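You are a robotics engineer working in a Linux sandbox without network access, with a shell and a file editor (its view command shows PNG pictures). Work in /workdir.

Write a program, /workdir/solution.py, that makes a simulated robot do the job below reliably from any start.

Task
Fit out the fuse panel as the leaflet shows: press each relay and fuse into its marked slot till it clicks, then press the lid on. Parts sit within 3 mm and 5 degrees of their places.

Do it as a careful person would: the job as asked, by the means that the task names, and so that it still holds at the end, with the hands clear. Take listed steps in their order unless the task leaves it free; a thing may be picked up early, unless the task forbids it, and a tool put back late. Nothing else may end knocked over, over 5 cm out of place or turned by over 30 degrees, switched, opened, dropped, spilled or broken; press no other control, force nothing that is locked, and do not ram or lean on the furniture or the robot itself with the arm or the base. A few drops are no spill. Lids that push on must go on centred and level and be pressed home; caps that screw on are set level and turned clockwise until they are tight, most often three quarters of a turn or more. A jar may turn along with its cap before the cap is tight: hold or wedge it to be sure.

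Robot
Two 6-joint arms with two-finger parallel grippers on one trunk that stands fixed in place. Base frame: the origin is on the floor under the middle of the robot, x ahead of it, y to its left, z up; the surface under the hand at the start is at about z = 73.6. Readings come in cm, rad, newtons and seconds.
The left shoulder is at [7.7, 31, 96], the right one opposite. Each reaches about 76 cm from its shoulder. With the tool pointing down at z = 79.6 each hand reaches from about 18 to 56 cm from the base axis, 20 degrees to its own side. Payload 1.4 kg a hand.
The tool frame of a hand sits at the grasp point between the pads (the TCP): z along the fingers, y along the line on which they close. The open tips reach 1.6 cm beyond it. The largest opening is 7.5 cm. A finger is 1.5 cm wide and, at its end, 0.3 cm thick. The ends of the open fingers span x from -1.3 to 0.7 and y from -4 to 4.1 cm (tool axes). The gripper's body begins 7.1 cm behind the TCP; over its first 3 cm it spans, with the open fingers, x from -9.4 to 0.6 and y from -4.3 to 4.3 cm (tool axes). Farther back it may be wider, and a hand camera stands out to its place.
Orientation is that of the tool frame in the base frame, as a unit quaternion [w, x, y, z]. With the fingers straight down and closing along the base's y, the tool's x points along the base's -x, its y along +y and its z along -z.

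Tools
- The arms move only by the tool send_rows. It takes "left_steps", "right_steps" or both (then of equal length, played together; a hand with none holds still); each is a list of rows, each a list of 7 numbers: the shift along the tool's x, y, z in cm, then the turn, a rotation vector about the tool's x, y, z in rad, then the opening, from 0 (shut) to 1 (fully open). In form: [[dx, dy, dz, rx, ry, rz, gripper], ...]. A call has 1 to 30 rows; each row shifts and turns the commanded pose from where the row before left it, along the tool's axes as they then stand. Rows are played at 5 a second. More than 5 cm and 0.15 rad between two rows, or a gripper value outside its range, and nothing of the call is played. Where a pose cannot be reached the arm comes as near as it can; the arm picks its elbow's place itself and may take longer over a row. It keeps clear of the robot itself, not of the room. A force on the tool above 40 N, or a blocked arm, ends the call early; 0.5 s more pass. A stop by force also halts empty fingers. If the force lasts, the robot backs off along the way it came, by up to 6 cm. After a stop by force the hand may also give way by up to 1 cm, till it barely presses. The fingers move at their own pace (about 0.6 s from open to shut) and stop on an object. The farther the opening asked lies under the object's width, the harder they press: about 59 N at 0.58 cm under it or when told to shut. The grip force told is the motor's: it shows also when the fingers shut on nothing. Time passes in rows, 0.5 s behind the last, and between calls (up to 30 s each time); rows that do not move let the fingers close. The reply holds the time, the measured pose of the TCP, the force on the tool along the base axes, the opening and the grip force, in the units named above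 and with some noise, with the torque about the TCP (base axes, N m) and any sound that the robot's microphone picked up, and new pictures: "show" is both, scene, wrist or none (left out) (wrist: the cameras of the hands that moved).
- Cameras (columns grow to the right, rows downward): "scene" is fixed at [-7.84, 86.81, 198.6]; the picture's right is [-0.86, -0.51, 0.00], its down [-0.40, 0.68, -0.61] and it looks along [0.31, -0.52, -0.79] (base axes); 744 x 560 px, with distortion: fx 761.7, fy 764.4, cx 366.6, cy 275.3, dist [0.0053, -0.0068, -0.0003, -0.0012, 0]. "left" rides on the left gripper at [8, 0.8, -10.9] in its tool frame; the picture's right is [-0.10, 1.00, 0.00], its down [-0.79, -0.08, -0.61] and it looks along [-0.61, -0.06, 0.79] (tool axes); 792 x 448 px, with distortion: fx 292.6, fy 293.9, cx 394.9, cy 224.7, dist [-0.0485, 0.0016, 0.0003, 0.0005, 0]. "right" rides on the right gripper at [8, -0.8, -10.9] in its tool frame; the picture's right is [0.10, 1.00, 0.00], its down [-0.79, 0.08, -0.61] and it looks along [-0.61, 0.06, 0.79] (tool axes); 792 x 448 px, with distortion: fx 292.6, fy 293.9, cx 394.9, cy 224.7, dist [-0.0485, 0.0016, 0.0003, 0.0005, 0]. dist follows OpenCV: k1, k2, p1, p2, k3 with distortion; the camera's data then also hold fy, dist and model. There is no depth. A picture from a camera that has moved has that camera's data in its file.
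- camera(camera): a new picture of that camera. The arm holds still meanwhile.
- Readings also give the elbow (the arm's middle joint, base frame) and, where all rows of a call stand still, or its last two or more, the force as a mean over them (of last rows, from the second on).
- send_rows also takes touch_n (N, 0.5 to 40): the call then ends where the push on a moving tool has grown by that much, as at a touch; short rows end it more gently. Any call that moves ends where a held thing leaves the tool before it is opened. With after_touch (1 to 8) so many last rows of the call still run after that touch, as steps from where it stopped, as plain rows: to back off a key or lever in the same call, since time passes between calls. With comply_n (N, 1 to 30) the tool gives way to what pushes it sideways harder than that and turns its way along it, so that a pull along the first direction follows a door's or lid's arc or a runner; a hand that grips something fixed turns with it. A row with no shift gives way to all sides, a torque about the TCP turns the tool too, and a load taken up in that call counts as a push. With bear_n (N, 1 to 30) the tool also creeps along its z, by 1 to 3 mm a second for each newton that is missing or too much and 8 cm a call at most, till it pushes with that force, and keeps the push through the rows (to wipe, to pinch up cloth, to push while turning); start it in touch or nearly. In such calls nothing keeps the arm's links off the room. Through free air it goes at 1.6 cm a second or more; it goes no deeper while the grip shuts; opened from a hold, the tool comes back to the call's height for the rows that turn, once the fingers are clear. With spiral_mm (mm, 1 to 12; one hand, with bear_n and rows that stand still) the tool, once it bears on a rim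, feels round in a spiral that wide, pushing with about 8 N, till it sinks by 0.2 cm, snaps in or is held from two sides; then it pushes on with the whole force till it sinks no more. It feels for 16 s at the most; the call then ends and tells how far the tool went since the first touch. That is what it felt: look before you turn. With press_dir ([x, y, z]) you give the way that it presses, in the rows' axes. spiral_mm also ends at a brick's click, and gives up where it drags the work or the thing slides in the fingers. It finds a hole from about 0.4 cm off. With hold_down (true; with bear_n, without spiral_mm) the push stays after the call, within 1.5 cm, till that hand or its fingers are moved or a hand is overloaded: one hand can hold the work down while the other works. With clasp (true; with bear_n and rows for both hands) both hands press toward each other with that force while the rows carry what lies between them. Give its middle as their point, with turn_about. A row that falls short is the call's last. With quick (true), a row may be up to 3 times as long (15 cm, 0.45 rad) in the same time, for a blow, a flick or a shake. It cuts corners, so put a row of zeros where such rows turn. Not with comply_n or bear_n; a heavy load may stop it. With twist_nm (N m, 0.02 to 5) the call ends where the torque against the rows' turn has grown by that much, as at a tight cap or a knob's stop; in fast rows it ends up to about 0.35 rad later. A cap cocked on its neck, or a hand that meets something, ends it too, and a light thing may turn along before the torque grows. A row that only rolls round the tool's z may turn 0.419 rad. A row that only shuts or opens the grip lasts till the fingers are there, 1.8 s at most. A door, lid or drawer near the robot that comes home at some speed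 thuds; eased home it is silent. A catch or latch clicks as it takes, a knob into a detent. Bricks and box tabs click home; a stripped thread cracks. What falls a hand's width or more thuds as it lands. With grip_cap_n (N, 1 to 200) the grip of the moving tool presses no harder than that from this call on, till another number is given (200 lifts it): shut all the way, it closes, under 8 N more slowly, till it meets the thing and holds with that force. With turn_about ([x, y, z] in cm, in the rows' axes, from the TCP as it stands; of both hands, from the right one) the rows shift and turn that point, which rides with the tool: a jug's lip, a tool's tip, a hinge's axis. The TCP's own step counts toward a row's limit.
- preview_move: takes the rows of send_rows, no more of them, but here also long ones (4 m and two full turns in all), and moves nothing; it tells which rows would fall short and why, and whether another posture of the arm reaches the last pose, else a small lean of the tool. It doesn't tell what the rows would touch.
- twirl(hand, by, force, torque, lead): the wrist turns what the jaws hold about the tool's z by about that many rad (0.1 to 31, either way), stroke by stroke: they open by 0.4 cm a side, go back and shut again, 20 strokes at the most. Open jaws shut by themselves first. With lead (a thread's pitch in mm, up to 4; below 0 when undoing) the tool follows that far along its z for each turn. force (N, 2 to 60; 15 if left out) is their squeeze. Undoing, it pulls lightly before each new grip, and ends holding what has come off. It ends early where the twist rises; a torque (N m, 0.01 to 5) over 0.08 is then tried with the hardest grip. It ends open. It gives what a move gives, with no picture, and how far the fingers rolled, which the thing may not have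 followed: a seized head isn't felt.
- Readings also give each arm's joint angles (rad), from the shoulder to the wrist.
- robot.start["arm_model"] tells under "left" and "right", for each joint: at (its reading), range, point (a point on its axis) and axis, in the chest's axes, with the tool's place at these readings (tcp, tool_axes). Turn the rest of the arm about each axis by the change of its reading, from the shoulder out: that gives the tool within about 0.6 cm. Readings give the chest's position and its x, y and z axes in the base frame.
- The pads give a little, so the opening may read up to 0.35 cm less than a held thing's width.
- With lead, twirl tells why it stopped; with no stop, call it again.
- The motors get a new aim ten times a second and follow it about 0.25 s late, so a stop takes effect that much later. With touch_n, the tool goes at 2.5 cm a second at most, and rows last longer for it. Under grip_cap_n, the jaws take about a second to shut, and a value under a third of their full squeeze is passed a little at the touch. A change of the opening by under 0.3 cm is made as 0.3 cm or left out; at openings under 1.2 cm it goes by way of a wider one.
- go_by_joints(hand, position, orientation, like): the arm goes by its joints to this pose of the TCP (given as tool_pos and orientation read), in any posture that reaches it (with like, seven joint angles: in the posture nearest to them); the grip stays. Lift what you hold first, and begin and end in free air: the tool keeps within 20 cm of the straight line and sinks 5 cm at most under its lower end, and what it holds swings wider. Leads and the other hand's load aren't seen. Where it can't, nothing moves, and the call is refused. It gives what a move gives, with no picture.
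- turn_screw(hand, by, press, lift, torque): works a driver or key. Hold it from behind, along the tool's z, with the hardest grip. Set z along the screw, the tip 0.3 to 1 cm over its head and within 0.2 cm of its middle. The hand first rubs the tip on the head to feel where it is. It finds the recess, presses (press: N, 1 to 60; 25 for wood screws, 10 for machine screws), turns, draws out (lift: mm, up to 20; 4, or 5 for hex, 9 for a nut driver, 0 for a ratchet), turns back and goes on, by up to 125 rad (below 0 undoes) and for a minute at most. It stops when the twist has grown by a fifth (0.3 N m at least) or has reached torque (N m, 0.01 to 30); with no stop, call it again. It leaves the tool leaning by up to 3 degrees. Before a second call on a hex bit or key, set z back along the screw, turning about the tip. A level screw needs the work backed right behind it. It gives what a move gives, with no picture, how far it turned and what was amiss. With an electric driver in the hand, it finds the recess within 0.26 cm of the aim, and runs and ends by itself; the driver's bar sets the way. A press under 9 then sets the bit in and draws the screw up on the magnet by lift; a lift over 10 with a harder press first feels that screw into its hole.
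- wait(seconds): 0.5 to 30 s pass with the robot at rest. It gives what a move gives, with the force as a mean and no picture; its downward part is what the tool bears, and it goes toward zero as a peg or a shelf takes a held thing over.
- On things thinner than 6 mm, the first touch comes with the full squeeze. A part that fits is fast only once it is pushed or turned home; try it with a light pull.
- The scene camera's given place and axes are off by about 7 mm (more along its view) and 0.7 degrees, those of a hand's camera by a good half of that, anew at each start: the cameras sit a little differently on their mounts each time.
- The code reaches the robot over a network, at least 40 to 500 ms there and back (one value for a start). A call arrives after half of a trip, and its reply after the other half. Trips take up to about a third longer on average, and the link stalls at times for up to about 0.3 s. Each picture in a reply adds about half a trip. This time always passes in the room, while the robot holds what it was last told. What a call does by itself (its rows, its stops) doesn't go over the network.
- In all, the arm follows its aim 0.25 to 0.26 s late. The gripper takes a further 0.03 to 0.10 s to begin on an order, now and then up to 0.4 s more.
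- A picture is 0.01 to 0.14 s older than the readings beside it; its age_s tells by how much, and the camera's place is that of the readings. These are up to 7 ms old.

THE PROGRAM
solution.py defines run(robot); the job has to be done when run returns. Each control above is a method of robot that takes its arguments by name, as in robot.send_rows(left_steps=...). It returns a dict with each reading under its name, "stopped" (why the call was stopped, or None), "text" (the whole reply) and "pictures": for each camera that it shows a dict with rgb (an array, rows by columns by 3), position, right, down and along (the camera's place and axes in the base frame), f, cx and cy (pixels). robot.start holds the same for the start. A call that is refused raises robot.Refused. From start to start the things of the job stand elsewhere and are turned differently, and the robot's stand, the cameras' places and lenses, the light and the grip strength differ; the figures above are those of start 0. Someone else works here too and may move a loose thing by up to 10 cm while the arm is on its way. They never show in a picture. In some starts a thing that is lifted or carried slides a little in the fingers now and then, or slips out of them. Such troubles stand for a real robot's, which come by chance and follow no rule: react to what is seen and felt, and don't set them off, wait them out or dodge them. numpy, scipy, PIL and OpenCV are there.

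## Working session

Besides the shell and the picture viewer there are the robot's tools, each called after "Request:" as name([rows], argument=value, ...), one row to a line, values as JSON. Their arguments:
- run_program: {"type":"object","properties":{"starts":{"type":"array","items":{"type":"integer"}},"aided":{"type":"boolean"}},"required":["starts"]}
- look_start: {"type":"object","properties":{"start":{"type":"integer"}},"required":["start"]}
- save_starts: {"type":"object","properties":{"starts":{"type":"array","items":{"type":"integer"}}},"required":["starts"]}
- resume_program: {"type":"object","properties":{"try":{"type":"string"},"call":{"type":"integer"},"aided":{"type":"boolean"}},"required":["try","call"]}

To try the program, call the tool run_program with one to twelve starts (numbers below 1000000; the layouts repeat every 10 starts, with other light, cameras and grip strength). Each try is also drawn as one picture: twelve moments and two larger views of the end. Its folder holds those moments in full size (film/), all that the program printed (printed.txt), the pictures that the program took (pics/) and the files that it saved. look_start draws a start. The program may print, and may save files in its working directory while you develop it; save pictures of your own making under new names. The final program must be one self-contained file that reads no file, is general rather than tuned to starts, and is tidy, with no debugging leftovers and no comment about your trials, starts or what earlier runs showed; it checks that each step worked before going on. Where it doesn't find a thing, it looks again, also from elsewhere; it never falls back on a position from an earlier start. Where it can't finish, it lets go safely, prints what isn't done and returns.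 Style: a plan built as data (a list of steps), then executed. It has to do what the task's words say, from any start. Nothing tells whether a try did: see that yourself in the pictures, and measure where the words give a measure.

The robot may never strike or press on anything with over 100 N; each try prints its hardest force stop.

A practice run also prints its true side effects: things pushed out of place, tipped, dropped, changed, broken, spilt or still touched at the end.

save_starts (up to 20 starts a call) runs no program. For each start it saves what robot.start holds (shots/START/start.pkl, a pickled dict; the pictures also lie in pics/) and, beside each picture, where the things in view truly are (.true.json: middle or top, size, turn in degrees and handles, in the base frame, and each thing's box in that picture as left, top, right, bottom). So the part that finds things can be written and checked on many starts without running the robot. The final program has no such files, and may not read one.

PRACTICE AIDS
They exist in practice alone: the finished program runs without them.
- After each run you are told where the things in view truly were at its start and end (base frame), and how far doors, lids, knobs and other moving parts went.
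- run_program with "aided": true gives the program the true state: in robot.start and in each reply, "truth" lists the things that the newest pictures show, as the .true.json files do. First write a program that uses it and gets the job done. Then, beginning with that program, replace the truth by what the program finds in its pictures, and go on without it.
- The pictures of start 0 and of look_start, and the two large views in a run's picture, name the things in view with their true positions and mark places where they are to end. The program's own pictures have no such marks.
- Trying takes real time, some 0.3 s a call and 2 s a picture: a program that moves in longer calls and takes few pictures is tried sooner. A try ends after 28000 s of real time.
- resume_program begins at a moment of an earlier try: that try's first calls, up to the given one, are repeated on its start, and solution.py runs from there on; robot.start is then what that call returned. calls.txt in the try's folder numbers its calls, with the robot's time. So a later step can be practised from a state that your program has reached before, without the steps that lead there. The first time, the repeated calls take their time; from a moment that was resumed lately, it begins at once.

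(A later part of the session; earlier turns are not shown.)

```bash
cd /workdir && cat src/86_planning.py
```

```text
# ---------------------------------------------------------------- planning

BATCH = 700
FINGER_ROOM = 1.4
SLOT_ROOM = 0.9
TIP_CORNERS = np.array([[0.7, 0, 1.6], [-0.8, 0, 1.6]])
HALF_TURNS = level_pose(np.array([0, np.pi]))


def grasps(shape):
    """The tool poses, in the thing's frame, by which it may be held. Those that reach farthest hold it short of its middle."""
    pitches = np.radians([12, 24, 34, 42, 48, 53, 57, 61, 64, 68, 78, 90, 102, 115, 124, 130, 137])
    pitches = [*-pitches[:3], 0, *pitches[:10]] if shape is LID else [*-pitches, 0, *pitches]
    yaw, pitch = grid(np.arange(0, 4, 2 if shape is FUSE else 1) * np.pi / 2, pitches).T
    axes = tool_axes(yaw, pitch)
    if shape is FUSE:
        tips = heading(yaw) * (np.sign(pitch) * (0.4 - 0.75 * np.abs(np.cos(pitch))))[:, None]
        return frame(axes, tips - axes @ TIP_CORNERS.mean(axis=0))
    short = np.interp(np.abs(pitch), np.radians([53, 64, 78]), [0, 0.6, 0])[:, None] * shape.grip[1] * [1, 1, 0]
    return frame(axes, shape.grip[0] - axes[..., 2] * (short + [1, 1, 1.4 if shape is LID else 1]))


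def grip_width(shape, grasp=frame()):
    return 2 * shape.grip[1] @ np.abs(grasp[:3, 1])


def finger_room(thing):
    return SLOT_ROOM if thing.seated else FINGER_ROOM


@dataclass
class Move:
    """The arm takes the thing by that tool pose in its frame, and brings it to the goal pose.

    Used as a rake, the thing goes on from there by the pull, and draws the part along.
    """

    cost: float
    action: str = ""
    thing: Thing = None
    arm: Arm = None
    grasp: np.ndarray = None
    goal: np.ndarray = None
    part: Thing = None
    pull: np.ndarray = None


def easiest(moves):
    return min(moves, key=lambda move: move.cost, default=Move(np.inf))


class Planner(Finder):
    """Chooses how to take a thing, and where to put it down on its way."""

    def __init__(self, robot):
        super().__init__(robot)
        self.failed = {arm: [] for arm in self.arms}

    def loose(self, kind=None):
        return [thing for thing in self.bench.things if thing.shape in (FUSE, RELAY, LID)
                and not thing.seated and kind in (None, thing.kind)]

    def reach(self, points):
        return np.min([length(points[..., :2] - arm.kin.base[:2]) for arm in self.arms], axis=0)

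    def effort(self, tools, obstacles, opening, hover):
        """How awkward the tool poses are for each arm (last axis); infinite where they cannot be taken."""
        costs = np.full((len(tools), 2), np.inf)
        for (side, arm), first in product(enumerate(self.arms), range(0, len(tools), BATCH)):
            postures = arm.kin.solve(self.bench.over(tools[first:first + BATCH, None], np.array([0, hover])))
            margins = arm.margin(postures).min(axis=1)
            reached = np.flatnonzero(margins > 0.016)
            if len(reached):
                postures, margins, reached = postures[reached], margins[reached], first + reached
                centres, radii = arm.balls(postures[:, 0], opening)
                above = (centres[..., 2] - radii - 0.5 * (radii > 1.5)).min(axis=1) > self.bench.level - 0.1
                room = obstacles.clearance(arm, postures, opening, self.partner_balls(arm)).min(axis=1)
                cost = 0.08 / margins + 0.3 / np.maximum(room + 0.25, 0.01) + 6 * np.maximum(tools[reached, 2, 2] + 0.6, 0)
                cost += sum(2 * np.exp(-length(postures[:, 0] - bad) ** 2 / 0.05) for bad in self.failed[arm])
                costs[reached, side] = np.where(above & (room > -0.1), cost, np.inf)
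        return costs

    def grasp_effort(self, shape, poses, obstacles, room=FINGER_ROOM, hover=5):
        """The effort for each pose of the thing, each grasp and each arm."""
        holds = grasps(shape)
        up = poses[:, None, 2:3, :3] @ holds[:, :3, :3]
        level = (np.abs(up[..., 0, 1]) < 0.1) & (up[..., 0, 2] < -0.4) & (up[..., 0, 0] < 0.7)
        pose, grasp = np.nonzero(level | (shape is LID) & (np.abs(up[..., 0, 1]) > 0.7))
        costs = np.full((len(poses), len(holds), 2), np.inf, np.float32)
        costs[pose, grasp] = self.effort(poses[pose] @ holds[grasp], obstacles, grip_width(shape) + room, hover)
        return costs

    def stops(self, shape, obstacles, count=22):
        """Poses in which a thing can be put down with room to spare, spread over the reach of the arms."""
        radius = length(shape.points).max()
        spots = grid(np.arange(-10, 70, 2), np.arange(-90, 90, 2), [self.bench.level])
        free = np.minimum(obstacles.flat[..., 0], self.bench.inland - 4 * (shape is not LID))
        room = look_up(free, spots) - min(radius, 8)
        spots, room = (values[(room > 2) & (self.reach(spots) < 51 + radius)] for values in (spots, room))
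        chosen, apart = [], np.full(len(spots), 99.0)
        for _ in range(min(count, len(spots))):
            chosen.append(np.argmax(apart * np.minimum(room, 6)))
            apart = np.minimum(apart, length(spots - spots[chosen[-1]]))
        spot, turn, rest = grid(range(len(chosen)), range(16), range(1 if shape is FUSE else len(shape.rests))).astype(int).T
        poses = level_pose((turn + spot / count) * np.pi / 8, spots[chosen][spot]) @ shape.rests[rest]
        return poses[look_up(free, apply(poses, shape.points)).min(axis=-1) > 1.5]

    def may_be_tilted(self, thing, obstacles):
        points = apply(thing.pose, thing.shape.points)
        return look_up(obstacles.flat, points)[:, 0].min() < 0.3 or points[:, 2].min() > self.bench.level + 0.5

    def blocker(self, shape, seat):
        """A loose part that has to go, to make room for the hand at the seat."""
        parts = [None, *(thing for thing in self.loose() if thing.small or shape is not LID)]
        for count, part in enumerate(parts, 1):
            if np.isfinite(self.grasp_effort(shape, seat[None], self.bench.without(*parts[:count]), 0.3, shape.hover).min()):
                return part
        return None

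    def outlook(self, thing, seat, obstacles, regrasps=True):
        """The goals for the held thing, the two seats first, and the effort to go by each goal, grasp and arm."""
        shape, seats = thing.shape, seat @ HALF_TURNS
        fitting = 2 * self.grasp_effort(shape, seats, obstacles, 0.3, shape.hover)
        if not regrasps:
            return seats, fitting
        stops, to_go = self.stops(shape, obstacles), fitting.min(axis=0)
        handling = self.grasp_effort(shape, stops, obstacles)
        onward = length((stops - seat)[:, :3, 3])
        detour = 1.5 + 0.004 * (length(stops[:, :3, 3] - thing.place) + onward) + 0.2 * (shape is LID) * np.maximum(35 - onward, 0)
        for _ in range(4):
            by_stop = handling + ((handling + to_go).min(axis=(1, 2)) + detour)[:, None, None]
            to_go = np.minimum(to_go, by_stop.min(axis=0, initial=np.inf))
        return np.concatenate([seats, stops]), np.concatenate([fitting, by_stop])

    def plan_carry(self, thing, seat, direct=True):
        """The first move on the easiest way to the seat, over any number of regrasps; unless direct, over one elsewhere."""
        obstacles = self.bench.without(thing)
        taking = self.grasp_effort(thing.shape, thing.pose[None], obstacles, finger_room(thing))[0]
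        if np.isinf(taking.min()):
            return Move(np.inf)
        tilted = self.may_be_tilted(thing, obstacles) and not thing.seated
        for regrasps in (False, True):
            goals, efforts = self.outlook(thing, seat, obstacles, regrasps)
            totals = taking + efforts + 3 * (tilted & (goals[:, 2, :3] @ thing.pose[2, :3] < 0.9))[:, None, None]
            totals[:2] += 9 * tilted
            if not direct:
                totals[:2] = totals[length(goals[:, :3, 3] - thing.place) < 10] = np.inf
            if totals.min() < 2.5:
                break
        goal, grasp, side = np.unravel_index(totals.argmin(), totals.shape)
        return Move(totals.min(), "fit" if goal < 2 else "carry", thing, self.arms[side], grasps(thing.shape)[grasp], goals[goal])

    def plan_put_down(self, arm):
        """Where the held thing is best put: back in its place, or else near it."""
        thing, obstacles = arm.load, self.bench.without(arm.load)
        stops = np.concatenate([thing.pose[None], self.stops(thing.shape, obstacles)])
        costs = self.effort(stops @ inverse(arm.hold), obstacles, arm.width + FINGER_ROOM, 3)[:, self.arms.index(arm)]
        costs[0] += 9 * self.may_be_tilted(thing, obstacles)
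        costs += 0.02 * length(difference(thing.pose, stops) * [1, 1, 1, 10, 10, 10])
        return Move(costs.min(), "put_down", thing, arm, inverse(arm.hold), stops[costs.argmin()])

    def plan_push(self, thing):
        """How a thing that stands in its seat is best taken, from as nearly above as can be, to be pushed home."""
        holds = grasps(thing.shape)
        costs = self.grasp_effort(thing.shape, thing.pose[None], self.bench.without(thing), finger_room(thing))[0]
        costs = costs + 3 * (1 + holds[:, 2, 2:3])
        grasp, side = np.unravel_index(costs.argmin(), costs.shape)
        return Move(costs.min(), "push", thing, self.arms[side], holds[grasp], thing.pose)

    def way_home(self, obstacles):
        """A chart of how far a thing has to be dragged, round the others, to be within easy reach."""
        points = MAP_ORIGIN + 2 * CELL * np.stack(np.meshgrid(*(np.arange(size // 2) for size in MAP_SIZE)), axis=-1)
        reach, room, inland = self.reach(points), obstacles.flat[::2, ::2, 0], self.bench.inland[::2, ::2]
        toll = (0.5 + 1.5 * (room < 2) + 6 * (room < 1.2) + 9 * (inland == 0) + np.clip(reach - 66, 0, 9) / 6).astype(np.float32)
        way = np.where((reach < 50) & (room > 4) & (inland > 12), 0, 999).astype(np.float32)
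        for step in range(120):
            kernel = cv2.getStructuringElement(cv2.MORPH_CROSS if step % 2 else cv2.MORPH_RECT, (3, 3))
            way = np.minimum(way, cv2.erode(way, kernel) + toll * (1 if step % 2 else 1.4))
        return cv2.resize(way, MAP_SIZE)

    def touches(self, thing, arm):
        """Tool poses in which the fingertips rest on the thing's top."""
        yaws = np.arange(0, 2 * np.pi, 0.13)
        yaw, lean, roll = np.vstack([grid(yaws, np.arange(-0.55, 0.7, 0.1), [0]),
                                     grid(yaws, np.arange(0.5, 1.15, 0.1), [-1.2, 1.2])]).T
        axes = tool_axes(yaw, lean) @ rot(np.outer(roll, UP))
        tips, outward = lowest(apply(frame(axes), TIP_CORNERS)), unit((thing.top - arm.kin.base) * [1, 1, 0])
        return frame(axes, thing.top - tips + 0.3 * np.abs(axes[:, 2, 1:2]) * UP + 0.15 * outward)

    def slides(self, thing, obstacles, to_go=0):
        """The free ways to slide the thing, as steps, and how much is left to do after each."""
        turns = [0] if thing.shape is LID else [0, -0.45, 0.45, -0.9, 0.9]
        distance, direction, turn = grid([1, 2.5, 4.5, 7, 10, 14], np.arange(24) * np.pi / 12, turns).T
        shares = np.linspace(0, 1, 13)[:, None]
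        slides = level_pose(shares * turn, thing.place + (shares * distance)[..., None] * heading(direction)) @ frame(origin=-thing.place)
        room = look_up(np.minimum(obstacles.flat[..., 0], self.bench.inland), apply(slides @ thing.pose, thing.shape.points))
        crowding = np.maximum(0.5 - room, 0).sum(axis=-1)
        free = crowding.max(axis=0) <= crowding[0] + 0.5
        slides, ends, way = slides[:, free], slides[-1, free] @ thing.pose, self.way_home(obstacles)
        gain = look_up(way, thing.place) - look_up(way, ends[:, :3, 3])
        after = (2 * self.grasp_effort(thing.shape, ends, obstacles) + 0.3 * to_go).min(axis=(1, 2))
        after = np.minimum(after, np.where(gain > 1, 9, np.inf))
        return slides, after - 0.1 * np.minimum(gain, 30) + (0.03 * distance + np.abs(turn))[free]

    def plan_drag(self, thing, seat):
        """The fingertips bear on the thing behind its middle, so that it does not tip, and slide it nearer."""
        obstacles, best = self.bench.without(thing), Move(np.inf)
        to_go = self.outlook(thing, seat, obstacles)[1].min(axis=0)
        for side, arm in enumerate(self.arms):
            tools = self.touches(thing, arm)
            tools = tools[np.isfinite(self.effort(raised(tools, 0.4), self.bench.without(), 0.9, 3)[:, side])]
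            if not len(tools) or np.isinf(to_go.min()):
                continue
            slides, after = self.slides(thing, obstacles, to_go - to_go.min())
            pulls = unit(apply(slides[-1], thing.place) - thing.place)
            behind = 0.5 * pulls * np.minimum(1 / np.abs(pulls @ thing.pose[:3, :3] / thing.shape.half).max(axis=1, keepdims=True), 1.6)
            behind *= 1.35 if thing.shape is RELAY else 1
            starting = self.effort(tools, obstacles, 0.9, 3)[:, side] + np.abs(tools[:, 2, 1]) + self.random.uniform(0, 1, len(tools))
            for tool in tools[np.argsort(starting)[:25]]:
                usable = np.flatnonzero(np.isfinite(after) & ((slides[-1, :, 0, 1] == 0) | (abs(tool[2, 1]) < 0.1)))
                usable = usable[np.argsort(after[usable])[:60]]
                ways = slides[::6, usable] @ shifted(tool, -behind[usable])
                efforts = self.effort(ways.reshape(-1, 4, 4), obstacles, 0.9, 3)[:, side].reshape(3, -1)
                costs = 5 + to_go.min() + abs(tool[2, 1]) + after[usable] + 2 * efforts.mean(axis=0)
                if costs.min(initial=np.inf) < best.cost:
                    goal = slides[-1, usable[costs.argmin()]] @ thing.pose
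                    best = Move(costs.min(), "drag", thing, arm, inverse(thing.pose) @ ways[0, costs.argmin()], goal)
        return best

    def plan_shove(self, thing, strokes):
        """The best of the (start, way, cost) strokes, in which the shut fingers go down off the thing's middle and push it."""
        moves, everything, others = [], self.bench.without(), self.bench.without(thing)
        for (side, arm), (start, way, cost) in product(enumerate(self.arms), strokes):
            tools = shifted(self.touches(thing, arm), start)
            efforts = self.effort(tools, everything, 0.9, 3) + self.effort(shifted(tools, way), others, 0.9, 3)
            edgewise = tools[:, :3, 0] @ unit(way)
            costs = cost + efforts[:, side] + np.abs(tools[:, 2, 1]) + np.maximum(2 * edgewise, -9 * edgewise)
            moves.append(Move(costs.min(), "shove", thing, arm, inverse(thing.pose) @ tools[costs.argmin()], shifted(thing.pose, way)))
        return easiest(moves)

    def plan_topple(self, thing):
        """A fuse that stands on edge is laid flat by a stroke across its top."""
        return self.plan_shove(thing, [(-way - 0.8 * UP, 1.7 * way, 0) for way in np.outer([-2, 2], thing.pose[:3, 0])])

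    def plan_shift(self, lid):
        """The lid is too heavy to follow a fingertip, so it is pushed by a side of its handle."""
        slides, after = self.slides(lid, self.bench.without(lid))
        ways = slides[-1, :, :3, 3]
        sides = np.trunc(unit(ways) @ lid.pose[:3, :3] / 0.85)
        costs = np.where(sides.any(axis=1) & (length(ways) < 8), after, np.inf)
        strokes = zip(-sides * (LID.grip[1] + 1.3) @ lid.pose[:3, :3].T + 0.6 * UP, ways + 1.3 * unit(ways), costs)
        return self.plan_shove(lid, sorted(strokes, key=lambda stroke: stroke[2])[:12])

    def plan_slide(self, thing, seat):
        return self.plan_topple(thing) if thing.on_edge else self.plan_drag(thing, seat) if thing.small else self.plan_shift(thing)

    def rakings(self, thing, lid):
        """Poses in which the lid, on its side, slants down over the thing's far edge, with the pull and the cost of each."""
        slides, after = self.slides(thing, self.bench.without(thing))
        straight = np.flatnonzero(np.isfinite(after) & (slides[-1, :, 0, 1] == 0) & (length(slides[-1, :, :3, 3]) > 2))
        slide, skew, slant, side, beyond, aside = grid(straight, [-0.2, 0, 0.2], [0.15, 0.3, 0.55], [-1, 1], [0.4, 1.4], [-1, 0, 1]).T
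        pulls = slides[-1, slide.astype(int), :3, 3]
        costs = after[slide.astype(int)] + 0.3 * np.maximum(self.reach(thing.place + pulls), 66)
        costs += np.abs(skew) + 2 * np.abs(aside) + 2 * (slant < 0.2) - 3 * beyond
        yaw = np.arctan2(-pulls[:, 1], -pulls[:, 0]) + skew
        turned = frame(tool_axes(yaw, np.pi / 2 - slant) @ rot(np.outer(side * np.pi / 2, UP)) @ tool_axes(np.pi / 2, np.pi / 2).T)
        corners = apply(thing.pose, thing.shape.corners[0]) - thing.place
        edge = ((heading(yaw) @ corners.T).max(axis=1) + beyond)[:, None] * heading(yaw) + aside[:, None] * heading(yaw + np.pi / 2)
        edge[:, 2] = corners[:, 2].max() - beyond * np.tan(slant)
        poses = shifted(turned, thing.place + edge - lowest(apply(turned, LID.corners[0])))
        ways, obstacles = shifted(poses, np.linspace(0, pulls, 6)), self.bench.without(thing, lid)
        flanks = LID.points[np.abs(LID.points[:, 0]) == LID.half[0]]
        clear = np.all([obstacles.distance(apply(way, flanks)).min(axis=-1) > 0.3 for way in ways], axis=0)
        efforts = sum(self.grasp_effort(LID, ways[end, clear], obstacles, 0) for end in (0, -1))
        return poses[clear], pulls[clear], costs[clear] + (efforts + self.taking_effort(lid)).min(axis=(1, 2), initial=np.inf)

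    def taking_effort(self, lid):
        """How hard it is to get hold of the lid by each grasp and arm: where it lies, or after it is put down elsewhere."""
        obstacles = self.bench.without(lid)
        efforts = self.grasp_effort(LID, np.concatenate([lid.pose @ HALF_TURNS, self.stops(LID, obstacles)]), obstacles)
        efforts[2:] += 2
        return efforts.min(axis=0)
```

```bash
cd /workdir && cat src/90_handling.py src/94_fitting.py
```

```text
# ---------------------------------------------------------------- handling

DRAG_PUSH = 4.0
DRAG_SLIP = 0.055
LID_WEIGHT = 2.0


class Handler(Planner):
    """Picks things up, puts them down and drags them."""

    def above(self, arm, pose, height):
        """The tool pose raised as far as the arm can reach, up to that height."""
        poses = self.bench.over(pose, np.linspace(height, 1, 5))
        return poses[np.argmax(arm.margin(arm.kin.solve(poses)) > 0.01)]

    def hover(self, arm, pose, height):
        """Goes to that height over the tool pose, and gives the view from there."""
        goal = self.above(arm, pose, height)
        self.travel(arm, arm.kin.solve(goal), still=1, show="wrist")
        view = arm.look()
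        arm.anchor()
        if length(difference(goal, arm.pose)[:3]) > (5 if arm.load and arm.load.shape is LID else 2.5):
            raise Setback(f"something holds the {arm.name} arm back")
        return view

    def approach(self, move, opening, height):
        move.arm.opening = opening
        self.confirm(move.thing, self.hover(move.arm, move.thing.pose @ move.grasp, height))

    def settle(self, arm, pose, tolerance, tries=3):
        """Corrects the tool's place till it is within the tolerance along each of its axes."""
        for _ in range(tries):
            if np.all(np.abs(difference(pose, arm.pose)[:3]) < tolerance):
                break
            arm.slide(pose, 0.3)

    def rise(self, arm, height=5.0):
        """Lifts the hand, and tells whether it has come free."""
        goal = self.above(arm, arm.pose, height)
        arm.slide(goal)
        if length(difference(goal, arm.pose)[:3]) > 1.5:
            arm.anchor()
        return length(difference(goal, arm.pose)[:3]) < 2.5

    def grip(self, move):
        """Shuts the fingers on the thing and notes how it sits between them. Close looks help only from above."""
        arm, thing, shape = move.arm, move.thing, move.thing.shape
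        from_above = (thing.pose @ move.grasp)[2, 0] > -0.5
        self.approach(move, grip_width(shape) + finger_room(thing), shape.hover)
        arm.slide(raised(thing.pose @ move.grasp, 1.4), still=1, show="wrist" if from_above else "none")
        if from_above:
            self.refine(thing, arm.look(), 0.45)
        self.settle(arm, thing.pose @ move.grasp, [0.17, 0.25, 0.2])
        off, thing.lost = difference(thing.pose @ move.grasp, arm.pose), True
        if length(off[:3]) > 0.6:
            raise Setback(f"something keeps the fingers from the {thing.kind}")
        arm.set_opening(0, show="wrist")
        if not -0.4 < arm.width - grip_width(shape, move.grasp) < 0.08:
            thing.seated &= arm.width > 0.4
            raise Setback(f"the fingers missed the {thing.kind}")
        view, hold = arm.look(), inverse(nudge(move.grasp, off * [1, 0, 1, 0, 1, 0]))
        if from_above and self.hidden(thing, view) == 0 and shape is not LID:
            pose, _ = snap(view, shape.grip, view.tool @ hold, level_spread(thing.pose, 0.15, 0.01), 0.3, held=True)
            hold = inverse(view.tool) @ pose
        arm.load, arm.hold, arm.imprint, thing.lost = thing, hold, Imprint(view, shape, hold), False
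        return view

    def pull_out(self, arm):
        """Pulls harder and harder, till the held thing comes out of its seat."""
        thing, tool, point = arm.load, arm.pose, arm.hold[:3, 3]
        thing.seated = False
        for force in range(3, 30, 3):
            arm.ramp((arm.pushing(raised(tool, 0.3), force * UP, point), 3))
            if (arm.pose_under(force * UP, point) - tool)[2, 3] > 1:
                return
        thing.seated = True
        self.let_go(arm, 0.6)
        raise Setback(f"the {thing.kind} is stuck")

    def pick(self, move):
        view = self.grip(move)
        if move.thing.seated:
            self.pull_out(move.arm)
        self.rise(move.arm, move.thing.shape.hover)
        if self.hidden(move.thing, view):
            move.arm.imprint = Imprint(move.arm.look(), move.thing.shape, move.arm.hold)

    def bring(self, arm, pose, height):
        """Carries the held thing to over that pose. Gives the view from there, and whether the thing has slid."""
        view = self.hover(arm, pose @ inverse(arm.hold), height)
        if abs(arm.width - arm.imprint.width) > 0.4:
            raise Setback(f"the {arm.load.kind} has slipped")
        slide = arm.imprint.slide(view)
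        if slide is not None:
            arm.hold = slide @ arm.hold
            arm.imprint = Imprint(view, arm.load.shape, arm.hold)
        return view, slide is not None

    def let_go(self, arm, room=FINGER_ROOM):
        arm.load = None
        arm.set_opening(arm.width + room)
        self.rise(arm)

    def put_down(self, move):
        arm, thing, pose = move.arm, move.thing, move.goal
        self.bring(arm, pose, thing.shape.hover - 2)
        tool = pose @ inverse(arm.hold)
        arm.slide(raised(tool, 0.4))
        arm.ramp((arm.pushing(tool, -1.5 * UP, arm.hold[:3, 3]), 4))
        thing.pose = shifted(pose, ((arm.pose @ arm.hold)[:3, 3] - pose[:3, 3]) * [1, 1, 0])
        self.let_go(arm)

    def carry(self, move):
        self.pick(move)
        self.put_down(move)

    def paces(self, arm, start, end, grasp):
        """Tool poses, one to a row, that take a thing along; slowly, as joints that trail their commands would lift the tips."""
        step, shares = difference(start, end), np.linspace(0, 1, 41)
        turns = np.abs(np.diff(arm.kin.solve(nudge(start, np.outer(shares, step)) @ grasp), axis=0)).max(axis=1)
        rows = np.append(0, np.cumsum(np.maximum(turns / 0.018, length(step[:3]) / 20)))
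        return nudge(start, np.outer(np.interp([0, 0, 0.3, *np.arange(1, rows[-1] + 1)], rows, shares), step)) @ grasp

    def drag(self, move):
        arm, thing = move.arm, move.thing
        self.approach(move, 1.2 if abs((thing.pose @ move.grasp)[2, 1]) < 0.1 else 0.0, 3)
        tools = self.paces(arm, thing.pose, move.goal, move.grasp)
        self.settle(arm, raised(tools[0], 0.4), 0.2)
        arm.ramp((arm.pushing(tools[0], -0.7 * DRAG_PUSH * UP), 4))
        arm.stroke(tools, DRAG_PUSH * (0.3 * unit(move.goal[:3, 3] - thing.place) - UP))
        arm.ramp((arm.pushing(arm.pose_under(-DRAG_PUSH * UP), -2 * UP), 2))
        thing.pose = shifted(move.goal, (arm.pose - tools[-1] - DRAG_SLIP * (move.goal - thing.pose))[:3, 3] * [1, 1, 0])
        self.rise(arm, 3.5)
        arm.set_opening(FULL_OPENING - 2, show="wrist")
        self.confirm(thing, arm.look())

    def shove(self, move):
        self.approach(move, 0.0, 3)
        move.thing.lost = True
        for pose in move.thing.pose, move.goal:
            move.arm.slide(pose @ move.grasp, 0.2)
        self.rise(move.arm)

    def rake(self, move):
        """The lid is lowered with its weight borne, and then left to lie on the part while it is drawn back."""
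        arm, part = move.arm, move.part
        self.pick(move)
        self.bring(arm, move.goal, LID.hover)
        tools = self.paces(arm, move.goal, shifted(move.goal, move.pull), inverse(arm.hold))
        part.pose, part.lost = shifted(part.pose, move.pull), True
        arm.ramp(*((arm.pushing(raised(tools[0], height), LID_WEIGHT * UP, arm.hold[:3, 3]), 6) for height in (3, 0)))
        arm.stroke(tools, unit(move.pull) - 0.7 * UP)
        self.rise(arm, LID.hover)
        self.put_down(self.plan_put_down(arm))
# ---------------------------------------------------------------- fitting

BEATS = np.arange(25)
ZIGZAG = np.transpose([0.36 * np.sin(BEATS * np.pi / 12), 0.24 * np.sin(BEATS * np.pi / 3) * np.minimum(1, (25 - BEATS) / 6)])
STIR = np.sqrt(np.sin(np.pi * BEATS / 24.001))[:, None] * heading(1.05 * BEATS)[:, :2]
# Each rub: its shifts, and the side force for each cm of them that makes the soft joints follow against friction.
PART_RUBS = [(ZIGZAG, (1, 5)), (-ZIGZAG, (2.5, 6)), (0.35 * STIR, 4), (1.5 * ZIGZAG, (1, 5))]
LID_RUBS = [(0.5 * STIR, 0), (0.8 * STIR, 1), (1.1 * STIR, 1)]
# Each push: its force, how far the part is rocked, and how high above its seat the part may be after it.
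PUSHES = [(8, 0, 1.05), (13, 0, 0.95), (18, 0, 0.85), (23, 0, 0.8), (22, 0.06, 0.8), (22, -0.06, 0.8)]


class Fitter(Handler):
    """Presses parts into their slots and the lid onto the panel."""

    def seen_seat(self, arm, view, seat):
        """The seat as the hand's own camera places it."""
        clear = view.clear.copy()
        boxes = [apply(thing.pose, thing.shape.corners[0] * 1.1) for thing in self.bench.things if thing.seated]
        for box in (*boxes, *apply(view.tool @ arm.hold, arm.load.shape.corners + 0.1 * CORNERS)):
            fill_hull(clear, view.project(box), 0)
        local, share, information = self.marks.align(view, inverse(view.pose) @ self.panel.pose, clear)
        prior = np.diag(np.array([0.3, 0.3, 0.2, 0.005, 0.005, 0.005]) ** -2)
        off = np.linalg.solve(information + prior, information @ difference(self.panel.pose, view.pose @ local))
        if share < 0.5 or length(off[:3]) > 2:
            return seat
        return nudge(self.panel.pose, off) @ inverse(self.panel.pose) @ seat

    def rub(self, arm, seat, shifts, firmness):
        """Slides the held thing about on the mouth of its seat. Gives the seat as it lies if the thing has caught in it."""
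        point = apply(arm.hold, arm.load.shape.points[:, 2].min() * UP)
        mouth = raised(seat, SEAT_DEPTH) @ inverse(arm.hold)
        self.settle(arm, raised(mouth, 0.4), [0.2, 0.1, 0.2], 2)
        arm.stroke(shifted(mouth, shifts @ seat[:3, :2].T), (shifts * firmness) @ seat[:3, :2].T - 2.5 * UP, point)
        return shifted(seat, (apply(arm.pose_under(-2.5 * UP, point), point) - apply(mouth, point)) * [1, 1, 0])

    def bear_down(self, arm, seat, force):
        """Pushes the held thing toward the seat; gives how far it still is above it."""
        point = arm.hold[:3, 3]
        arm.ramp((arm.pushing(raised(seat, 0.6 * (force > 6)) @ inverse(arm.hold), -force * UP, point), 3))
        return apply(arm.pose_under(-force * UP, point), point)[2] - seat[2, 3]

    def press(self, arm, seat, strength=1.0):
        """Pushes harder and harder, as long as the held thing sinks, till it clicks. Tells whether it has gone in."""
        lid, heights = arm.load.shape is LID, []
        with suppress(Setback):
            for force, tilt, highest in PUSHES:
                place = nudge(seat, np.append([0, 0, 0], (0 if lid else tilt) * arm.hold[1, :3]))
                heights.append(self.bear_down(arm, place, strength * force))
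                if arm.clicked or not -0.9 < heights[-1] < (0.7 if lid else highest):
                    break
        heights.append(self.bear_down(arm, place, 4))
        entered = heights[-1] < 1 and (arm.clicked or -0.9 < min(heights[-2:]) < (0.4 if lid else 0.8))
        if entered:
            self.bear_down(arm, place, 0.5)
        return entered

    def leave_seated(self, arm, seat):
        thing = arm.load
        thing.pose, thing.seated = raised(seat, 0 if arm.clicked else 0.4), True
        try:
            self.let_go(arm, 0.6)
        finally:
            thing.clicked = arm.clicked

    def doubt(self, arm):
        """A thing that twice would not go in may be the wrong way round: a relay by a quarter turn."""
        thing = arm.load
        thing.doubts += 1
        if thing.doubts > 1 and thing.shape is RELAY:
            thing.pose, arm.hold = thing.pose @ level_pose(np.pi / 2), arm.hold @ level_pose(np.pi / 2)
        thing.lost = thing.doubts % 2 == 1

    def insert(self, arm, goal, view):
        """Feels the held thing into its seat and presses it. Tells whether it has gone in; then it is left there."""
        lid = arm.load.shape is LID
        seat = goal if lid else self.seen_seat(arm, view, goal)
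        arm.clicked, arm.load.pushes, entered = False, 0, False
        try:
            entered = any(self.press(arm, self.rub(arm, seat, *rub)) for rub in (LID_RUBS if lid else PART_RUBS))
            if not entered and not self.rise(arm):
                entered = self.bear_down(arm, seat, 0.5) < 1.5
        finally:
            if entered or arm.clicked:
                self.leave_seated(arm, goal)
        return not arm.load

    def fit(self, move):
        """A thing that has slid in the fingers would sit askew, so it is put down to be taken afresh."""
        arm, thing, from_slot = move.arm, move.thing, move.thing.seated
        self.pick(move)
        view, has_slid = self.bring(arm, move.goal, thing.shape.hover)
        thing.slides += has_slid
        if has_slid and thing.slides < 5 and not from_slot:
            self.put_down(self.plan_put_down(arm))
        elif not self.insert(arm, move.goal, view):
            if from_slot:
                self.insert(arm, thing.pose, self.bring(arm, thing.pose, thing.shape.hover)[0])
            else:
                self.doubt(arm)
            raise Setback(f"the {thing.kind} does not go in")

    def push(self, move):
        """Takes a thing that has gone in without a click afresh, and presses harder."""
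        arm, thing = move.arm, move.thing
        arm.clicked = False
        self.grip(move)
        thing.pushes += 1
        seat = raised(move.goal, -0.4)
        try:
            self.press(arm, shifted(seat, (arm.pose @ arm.hold - seat)[:3, 3] * [1, 1, 0]), 1.4)
        finally:
            self.leave_seated(arm, seat)
        if not thing.clicked:
            raise Setback(f"the {thing.kind} does not click")
```

```bash
cd /workdir && cat src/99_run.py src/zz_dev.py src/20_things.py
```

```text
# ---------------------------------------------------------------- the job

ATTEMPTS = 20
ELBOW_ROOM = 14.0
SLOTS = list(np.ndindex(3, 5))


def first_possible(moves, default=Move(np.inf)):
    return next((move for move in moves if np.isfinite(move.cost)), default)


class Worker(Fitter):
    """Does the steps of the job, planning anew after each move and each setback."""

    def __init__(self, robot):
        super().__init__(robot)
        self.upset = False

    def recover(self):
        """Gets the hands empty and off the work."""
        for arm in self.arms:
            thing = arm.load
            if arm.adrift:
                arm.anchor()
            if thing and arm.width < 0.5:
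                thing.pose = shifted(thing.pose, (arm.pose[:3, 3] - thing.place) * [1, 1, 0])
                thing.lost, arm.load = True, None
            if arm.load:
                self.rise(arm)
                self.make(self.plan_put_down(arm))
            elif arm.pose[2, 3] < self.bench.level + 11:
                self.let_go(arm, FINGER_ROOM * (arm.opening < arm.width - 0.3))
        self.upset = any(arm.adrift for arm in self.arms)

    def persist(self, next_move, attempts=ATTEMPTS):
        """Makes move after move, till there is no next one."""
        reason, self.failed = "it is out of sight or reach", {arm: [] for arm in self.arms}
        for _ in range(attempts):
            try:
                if self.upset:
                    self.recover()
                move = next_move()
                if move is None:
                    return
                if np.isinf(move.cost):
                    break
                self.make(move)
            except Setback as setback:
                self.upset, reason = True, setback
        raise Setback(reason)

    def make(self, move):
        """Makes the move. The posture in which it fails is shunned from then on."""
        start = move.thing.pose
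        try:
            getattr(self, move.action)(move)
        except Setback:
            self.failed[move.arm].append(move.arm.kin.solve((move.goal if move.arm.load else start) @ move.grasp))
            raise

    def find_lost(self):
        for thing in self.loose():
            if thing.lost:
                self.search(thing)

    def seat(self, row, column):
        return self.panel.pose @ frame(origin=slot_centre(row, column) + (FUSE if row else RELAY).half * UP)

    def plan_move(self, things, seat, direct=True):
        """The easiest move that brings one of the things nearer to the seat. Sliding is for want of a good grasp."""
        moves = [self.plan_carry(thing, seat, direct) for thing in things]
        if all(move.cost > (9 if thing.small else 15) for move, thing in zip(moves, things)):
            moves += [self.plan_slide(thing, seat) for thing in things if not thing.seated]
        return easiest(moves)

    def plan_rake(self, part, lid):
        """A part beyond the fingers' reach is drawn in with the lid, which may have to be taken anew first."""
        poses, pulls, costs = self.rakings(part, lid)
        if np.isinf(costs).all():
            return Move(np.inf)
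        move = self.plan_move([lid], poses[costs.argmin()])
        return replace(move, action="rake", part=part, pull=pulls[costs.argmin()]) if move.action == "fit" else move

    def remedies(self, things, seat, direct=True):
        """Moves in the order of choice: of one of the things, of a part that hems them in, of the lid as a rake."""
        yield self.plan_move(things, seat, direct)
        lying = [thing for thing in things if not thing.seated]
        for thing, other in product(lying, self.loose()):
            if other not in things and length(apply(other.pose, other.shape.points) - thing.place).min() < ELBOW_ROOM:
                yield self.plan_move([other], self.seat(1, 2), direct=False)
        for thing, lid in product(lying, self.loose("lid")):
            if thing.small and self.reach(thing.place) > 66:
                yield self.plan_rake(thing, lid)

    def plan_aside(self, thing):
        """A move that helps the thing to a handy place on the bench."""
        return first_possible(self.remedies([thing], self.seat(1, 2), direct=False))

    def gather(self):
        """Brings in the parts that could not be grasped where they lie once the panel is full, as far as it can."""
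        full = Thing("parts", Shape(((0, 0, 1), (6, 10.5, 1.6))), self.panel.pose)

        def next_move():
            self.find_lost()
            self.bench.things.append(full)
            awkward = [thing for thing in self.loose() if thing.shape is not LID
                       and np.isinf(self.grasp_effort(thing.shape, thing.pose[None], self.bench.without(thing)).min())]
            self.bench.things.remove(full)
            return first_possible(map(self.plan_aside, sorted(awkward, key=lambda thing: self.reach(thing.place))), None)

        with suppress(Setback):
            self.persist(next_move, 3 * ATTEMPTS)

    def occupant(self, kind, seat):
        return next((thing for thing in self.bench.things
                     if thing.seated and thing.shape is shape_of(kind) and length(thing.place - seat[:3, 3]) < PITCH / 2), None)

    def plan_rejection(self, thing):
        """A thing that will not click is taken out again. A pale relay may have been mistaken for the other kind."""
        thing.pushes, kind = 0, {"FAN": "MAIN", "MAIN": "FAN"}.get(thing.kind)
        if kind and sum(other.kind == kind and other.clicked for other in self.bench.things) < LEAFLET[0].count(kind):
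            for other in self.loose(kind)[:1]:
                other.kind = thing.kind
            thing.kind = kind
        return self.plan_aside(thing)

    def plan_install(self, kind, seat, twin=None):
        """The next move toward filling the seat, if any.

        Where the hand has no room at the seat for a fuse as it comes off the bench, the fuse goes into the other
        slot of its rating first, and is taken from there anew.
        """
        thing = self.occupant(kind, seat)
        if thing:
            return None if thing.clicked else self.plan_push(thing) if thing.pushes < 2 else self.plan_rejection(thing)
        self.find_lost()
        if not self.loose(kind):
            self.search(Thing(kind, shape_of(kind), self.panel.pose))
        things, blocker = self.loose(kind), self.blocker(shape_of(kind), seat)
        if blocker:
            return self.plan_aside(blocker)
        if things and twin is not None and np.all(self.outlook(things[0], seat, self.bench.without())[1][2:] > 9):
            return self.plan_install(kind, twin) or self.plan_carry(self.occupant(kind, twin), seat)
        return first_possible(self.remedies(things, seat))

    def fill_slot(self, row, column):
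        """Also fills an earlier slot again that has given up its part for this one."""
        kind, seat = LEAFLET[row][column], self.seat(row, column)
        twin = next((slot for slot in SLOTS if LEAFLET[slot[0]][slot[1]] == kind and slot != (row, column)), None)
        self.persist(lambda: self.plan_install(kind, seat, twin and self.seat(*twin)))
        if twin and twin < (row, column):
            self.persist(lambda: self.plan_install(kind, self.seat(*twin)))

    def close_lid(self):
        self.persist(lambda: self.plan_install("lid", raised(self.panel.pose, LID.half[2] - SEAT_DEPTH)))

    def withdraw(self):
        for arm in self.arms:
            self.persist(lambda: self.park(arm))


@dataclass(frozen=True)
class Step:
    """A step is begun only when all steps of the earlier stages are done, unless it is always due."""

    stage: int
    title: str
    action: callable
    arguments: tuple = ()
    always: bool = False


PLAN = [
    Step(0, "find the panel", Worker.find_panel),
    Step(1, "look over the bench", Worker.survey),
    Step(2, "learn the arms' errors", Worker.learn_errors),
    Step(3, "find the parts", Worker.take_stock),
    Step(4, "bring the parts within reach", Worker.gather),
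    *(Step(5, f"fit {LEAFLET[row][column]} into slot {column + 1} of row {row + 1}", Worker.fill_slot, (row, column))
      for row, column in SLOTS),
    Step(6, "press the lid on", Worker.close_lid),
    Step(7, "take the hands away", Worker.withdraw, always=True),
]


def execute(worker, plan):
    """Does the steps stage by stage; one that fails gets a second go at the end of its stage. Gives what is left, and why."""
    undone = dict.fromkeys(plan, "an earlier step is not done")
    for step in sorted(2 * plan, key=lambda step: step.stage):
        if step in undone and (step.always or all(other.stage >= step.stage for other in undone)):
            try:
                step.action(worker, *step.arguments)
                del undone[step]
            except Setback as setback:
                undone[step] = setback
    return undone


def run(robot):
    for step, reason in execute(Worker(robot), PLAN).items():
        print(f"Not done: {step.title} ({reason}).")
# ---- DEV
cv2.setNumThreads(1)
import pickle, time, traceback, functools, os, glob, io
np.set_printoptions(precision=2, suppress=True, linewidth=220)
LOGF = open('log.txt', 'w')
CALLS = []; VIEWS = []; MOVES = []; W = None; TRUTH = {}; QUIET = []; SETBACKS = []
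DEG = np.array([1, 1, 1, 57.3, 57.3, 57.3])
def log(*a): print(f'[{len(CALLS)} {CALLS[-1][1].get("clock", 0) if CALLS else 0:.0f}s]', *a, file=LOGF, flush=True)
class Spy:
    def __init__(s, robot): s.r = robot; s.start = robot.start; s.Refused = robot.Refused
    def send_rows(s, **kw): return s.note(kw, s.r.send_rows(**kw))
    def go_by_joints(s, **kw): return s.note(kw, s.r.go_by_joints(**kw))
    def note(s, kw, r):
        CALLS.append((kw, {k: v for k, v in r.items() if k not in ('pictures', 'text')}))
        extra = [l for l in r['text'].split('\n') if not l.startswith(('left_', 'right_', 'chest', 'clock', 'left joints', 'right joints', 'stops so far'))]
        if r['stopped'] or extra: log('  !!', r['stopped'], extra)
        if os.path.exists('/workdir/STOP') or r['clock'] > s.start['clock'] + float(OPT.get('cap', 2400)) or len(SETBACKS) > int(OPT.get('setbacks', 20)): raise KeyboardInterrupt
        return r
    def __getattr__(s, n): return getattr(s.r, n)
def hook(cls, name, pre=False):
    def deco(f):
        old = globals()[name] if cls is None else getattr(cls, name)
        def safe(*a, **k):
            try: f(*a, **k)
            except Exception: log('hook', traceback.format_exc())
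        @functools.wraps(old)
        def new(*a, **k):
            if pre: safe(*a, **k)
            r = old(*a, **k)
            if not pre: safe(r, *a, **k)
            return r
        if cls is None: globals()[name] = new
        else: setattr(cls, name, new)
    return deco
after = hook
def before(cls, name): return hook(cls, name, True)
Thing.rest = property(lambda s: np.argmax(s.shape.rests[:, 2, :3] @ s.pose[2, :3]))
SHAPES = [PANEL, FUSE, RELAY, LID, *STANDS]
def lean_of(T): return round(np.degrees(np.arctan2(-T[2, 0], -T[2, 2])))
def true_near(p):
    T = [t for t in CALLS[-1][1].get('truth', []) if t['name'] in ('relay', 'maxi fuse', 'fuse panel lid')]
    t = min(T, key=lambda t: length(np.array(t['centre']) - p), default=None)
    return t and (t['centre'], t['yaw'], t['tilt'])
@after(View, '__init__')
def _(r, v, picture, arm):
    v.call = len(CALLS)
    v.rec = dict(call=v.call, arm=arm.name, trail=v.trail, width=v.width, errors=arm.errors.copy(), load=arm.load and arm.load.kind, hold=arm.hold, snaps=[],
                 things=W and [(t.kind, SHAPES.index(t.shape), t.pose, t.seated) for t in W.bench.things])
    VIEWS.append(v.rec)
@after(None, 'snap')
def _(r, view, shape, guess, spread, reach=.45, held=False):
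    if not W.views and not QUIET:
        view.rec['snaps'].append((next(i for i, s in enumerate(SHAPES) if any((b == shape).all() for b in s.boxes)), guess, spread, reach, held, *r))
        log('    snap', view.call, 'held' * held, difference(guess, r[0]) * DEG, f'{r[1]:.2f}')
@after(Arm, 'play')
def _(r, arm, commands, **k): MOVES.append((len(CALLS), arm.name, np.array(commands), arm.joints))
@after(Observer, 'take_in')
def _(r, s, *a):
    off = np.array([difference(s.panel.pose, v.pose @ v.sighting[0]) for v in s.views if v.sighting]) * DEG
    log('calib', [sum(v.arm is a and bool(v.sighting) for v in s.views) for a in s.arms], s.panel.place, np.degrees(rotvec(s.panel.pose)[2:]), 'rms', np.sqrt((off ** 2).mean(0)))
@after(Finder, 'spot')
def _(r, s, t, *a, **k):
    QUIET.clear(); r.colour > .3 and log('  spot', t.kind, np.array([r.colour, r.overall, r.clarity]), r.pose[:3, 3], Thing('', t.shape, r.pose).rest)
@before(Finder, 'spot')
def _(*a): QUIET.append(1)
@before(Worker, 'make')
def _(s, m):
    if m.thing: log('MOVE', m.action, m.thing.kind, m.arm.name, f'{m.cost:.1f}', 'lean', lean_of(m.thing.pose @ m.grasp), lean_of(m.goal @ m.grasp), 'X' * int(abs(m.grasp[1, 1]) < .5), m.thing.place, m.goal[:3, 3], 'rest', m.thing.rest)
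@after(Handler, 'settle')
def _(r, s, arm, pose, *a): log('    settled', difference(pose, arm.pose) * DEG)
@after(Handler, 'pick')
def _(r, s, m): log('  picked', m.arm.width, difference(inverse(m.grasp), m.arm.hold) * DEG)
@after(Fitter, 'seen_seat')
def _(r, s, arm, view, seat): log('  seat', difference(seat, r) * DEG)
@after(Fitter, 'rub')
def _(r, s, arm, seat, *sh): log('  rub', difference(seat, r)[:2], true_near(seat[:3, 3]))
@after(Fitter, 'bear_down')
def _(r, s, arm, seat, force): log('  bear', force, f'{r:.2f}', difference(seat, arm.pose @ arm.hold) * DEG, arm.reply[arm.name + '_wrist_force'], true_near(seat[:3, 3]))
@after(Imprint, 'slide')
def _(r, s, view):
    view.rec['imprint'] = s.pivot
    if r is not None: log('  SLID', apply(r, s.pivot) - s.pivot, np.degrees(rotvec(r))[1:2])
@after(Setback, '__init__')
def _(r, e, *a): log('SETBACK', *a); SETBACKS.append(a)
NAMED = dict(PANEL=PANEL, FUSE=FUSE, RELAY=RELAY, LID=LID, S0=STANDS[0], S1=STANDS[1], **{k: v for k, v in globals().items() if isinstance(v, type) and v.__module__ == Arm.__module__})
class Saver(pickle.Pickler):
    def persistent_id(s, o):
        if isinstance(o, Spy): return 'robot'
        if isinstance(o, PanelPrint): return 'marks'
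        if isinstance(o, (type, Shape)): return next((k for k, v in NAMED.items() if v is o), None)
class Loader(pickle.Unpickler):
    def persistent_load(s, k): return PanelPrint(LEAFLET) if k == 'marks' else NAMED[k]
def dump(robot): pickle.dump(dict(start=robot.start, calls=CALLS, views=VIEWS, moves=MOVES), open('log.pkl', 'wb'))
def run(robot):
    global W
    t = time.time(); NAMED['robot'] = spy = Spy(robot); first = 0
    cache = f"/workdir/cache/{os.getcwd().split('start')[-1]}.pkl"
    try:
        if OPT.get('state') or (OPT.get('cache') and os.path.exists(cache)):
            first, W = Loader(open(OPT.get('state') or cache, 'rb')).load()
            if not OPT.get('state'):
                for a in W.arms: a.joints = a.command = a.kin.rest; a.take(robot.start); a.opening = FULL_OPENING
            if OPT.get('fresh'):
                for a in W.arms: a.take(robot.start); a.command = a.joints; a.opening = min(a.width, 7.5); a.anchor()
        else: W = Worker(spy)
        def wrap(i, step):
            def act(w, *a):
                if i >= 4: Saver(open(f'state{i}_{len(CALLS)}.pkl', 'wb')).dump((i, W)); dump(robot)
                log('STEP', i, step.title)
                try: getattr(W, step.action.__name__)(*a)
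                except Setback as e: log('NOT DONE', step.title, e); raise
                if i == 3: Saver(open(cache, 'wb')).dump((4, W))
            return Step(step.stage, step.title, act, step.arguments, step.always)
        ex = 'experiment' in globals()
        plan = [wrap(i, s) for i, s in enumerate(PLAN) if i >= first and (i < 4 or not ex and i in eval(OPT.get('steps', 'range(99)')))]
        for step, reason in execute(W, plan).items(): print(f"Not done: {step.title} ({reason}).")
        if ex: experiment(W)
    except BaseException: log(traceback.format_exc()); print(traceback.format_exc()[-400:])
    log('END real', round(time.time() - t), 'cpu', round(time.process_time()), 'MB', __import__('resource').getrusage(0).ru_maxrss >> 10)
    dump(robot)
# ---------------------------------------------------------------- the things of the job


class Shape:
    """A thing made of boxes (centre, half size). The first is its body; z is up once it is fitted.

    Its rests are the poses in which it can lie or stand on a level top, given as quarter turns about x, y and z.
    Its grip is the box by which it is held; it is lifted and lowered straight by its hover height.
    """

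    def __init__(self, *boxes, rests=((0, 0, 0),), grip=0, hover=5.0):
        self.boxes, self.hover = np.array(boxes, float), hover
        self.body, self.grip, self.half = self.boxes[0], self.boxes[grip], self.boxes[0, 1]
        self.corners = self.boxes[:, :1] + CORNERS * self.boxes[:, 1:]
        self.points = np.vstack([centre + grid(*(np.linspace(-h, h, 2 + int(h / 1.5)) for h in half))
                                 for centre, half in self.boxes])
        turned = frame(Rotation.from_euler("XYZ", np.array(rests) * np.pi / 2).as_matrix())
        self.rests = raised(turned, -apply(turned, self.points)[..., 2].min(axis=-1))


@dataclass(eq=False)
class Thing:
    """A lost thing has to be searched for; a vouched one is taken to be in its place, whatever a picture shows."""

    kind: str
    shape: Shape
    pose: np.ndarray
    seated: bool = False
    clicked: bool = False
    lost: bool = False
    vouched: bool = False
    doubts: int = 0
    slides: int = 0
    pushes: int = 0

    @property
    def place(self):
        return self.pose[:3, 3]

    @property
    def top(self):
        return np.append(self.place[:2], apply(self.pose, self.shape.corners[0])[:, 2].max())

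    @property
    def small(self):
        return self.shape in (FUSE, RELAY)

    @property
    def on_edge(self):
        return self.shape is FUSE and abs(self.pose[2, 0]) < 0.5


PITCH = 4.4
PANEL_HALF = np.array([6.6, 11.0])
PANEL_HEIGHT = 4.0
SEAT_DEPTH = 1.2
PANEL = Shape(((0, 0, -2), (6.6, 11, 2)), ((0, 0, -3.5), (6.6, 13.2, 0.5)), ((7.6, 0, -2.3), (1, 1.3, 1.3)))
FUSE = Shape(((0, 0, 0), (0.45, 1.45, 1.05)), *(((0, y, -1.65), (0.04, 0.4, 0.6)) for y in (-0.8, 0.8)),
             rests=[(0, -1, 0), (1, 0, 0), (0, 2, 0)])
RELAY = Shape(((0, 0, 0), (1.4, 1.4, 1.3)), *(((x, y, -1.9), (0.04, 0.32, 0.6)) for x, y in grid([-0.8, 0.8], [-0.8, 0.8])),
              rests=[(0, -1, 1), (0, -1, 0), (0, 2, 0), (0, 0, 0)])
LID = Shape(((0, 0, 0), (7, 11.4, 2.5)), ((0, 0, 3.5), (0.8, 3, 1)), grip=1, hover=9.0)
STANDS = Shape(((0, 0, 0), (5, 10.5, 0.9))), Shape(((0, 0, 0), (2.6, 10, 0.9)))
COLOURS = {
    "FAN": (150, 150, 150), "MAIN": (225, 225, 220), "PUMP": (150, 90, 55),
    "20 A": (235, 215, 50), "30 A": (65, 185, 75), "40 A": (240, 140, 45),
    "50 A": (205, 50, 40), "60 A": (50, 110, 205),
}
LEAFLET = [["FAN", "FAN", "MAIN", "PUMP", "PUMP"],
           ["60 A", "40 A", "50 A", "40 A", "60 A"],
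           ["20 A", "30 A", "30 A", "50 A", "20 A"]]


def shape_of(kind):
    return LID if kind == "lid" else RELAY if kind in LEAFLET[0] else FUSE


def slot_centre(row, column):
    """Panel axes: x to the relay row, y to the left, z up from its top."""
    return np.array([(1 - row) * PITCH, (2 - column) * PITCH, 0.0])
```

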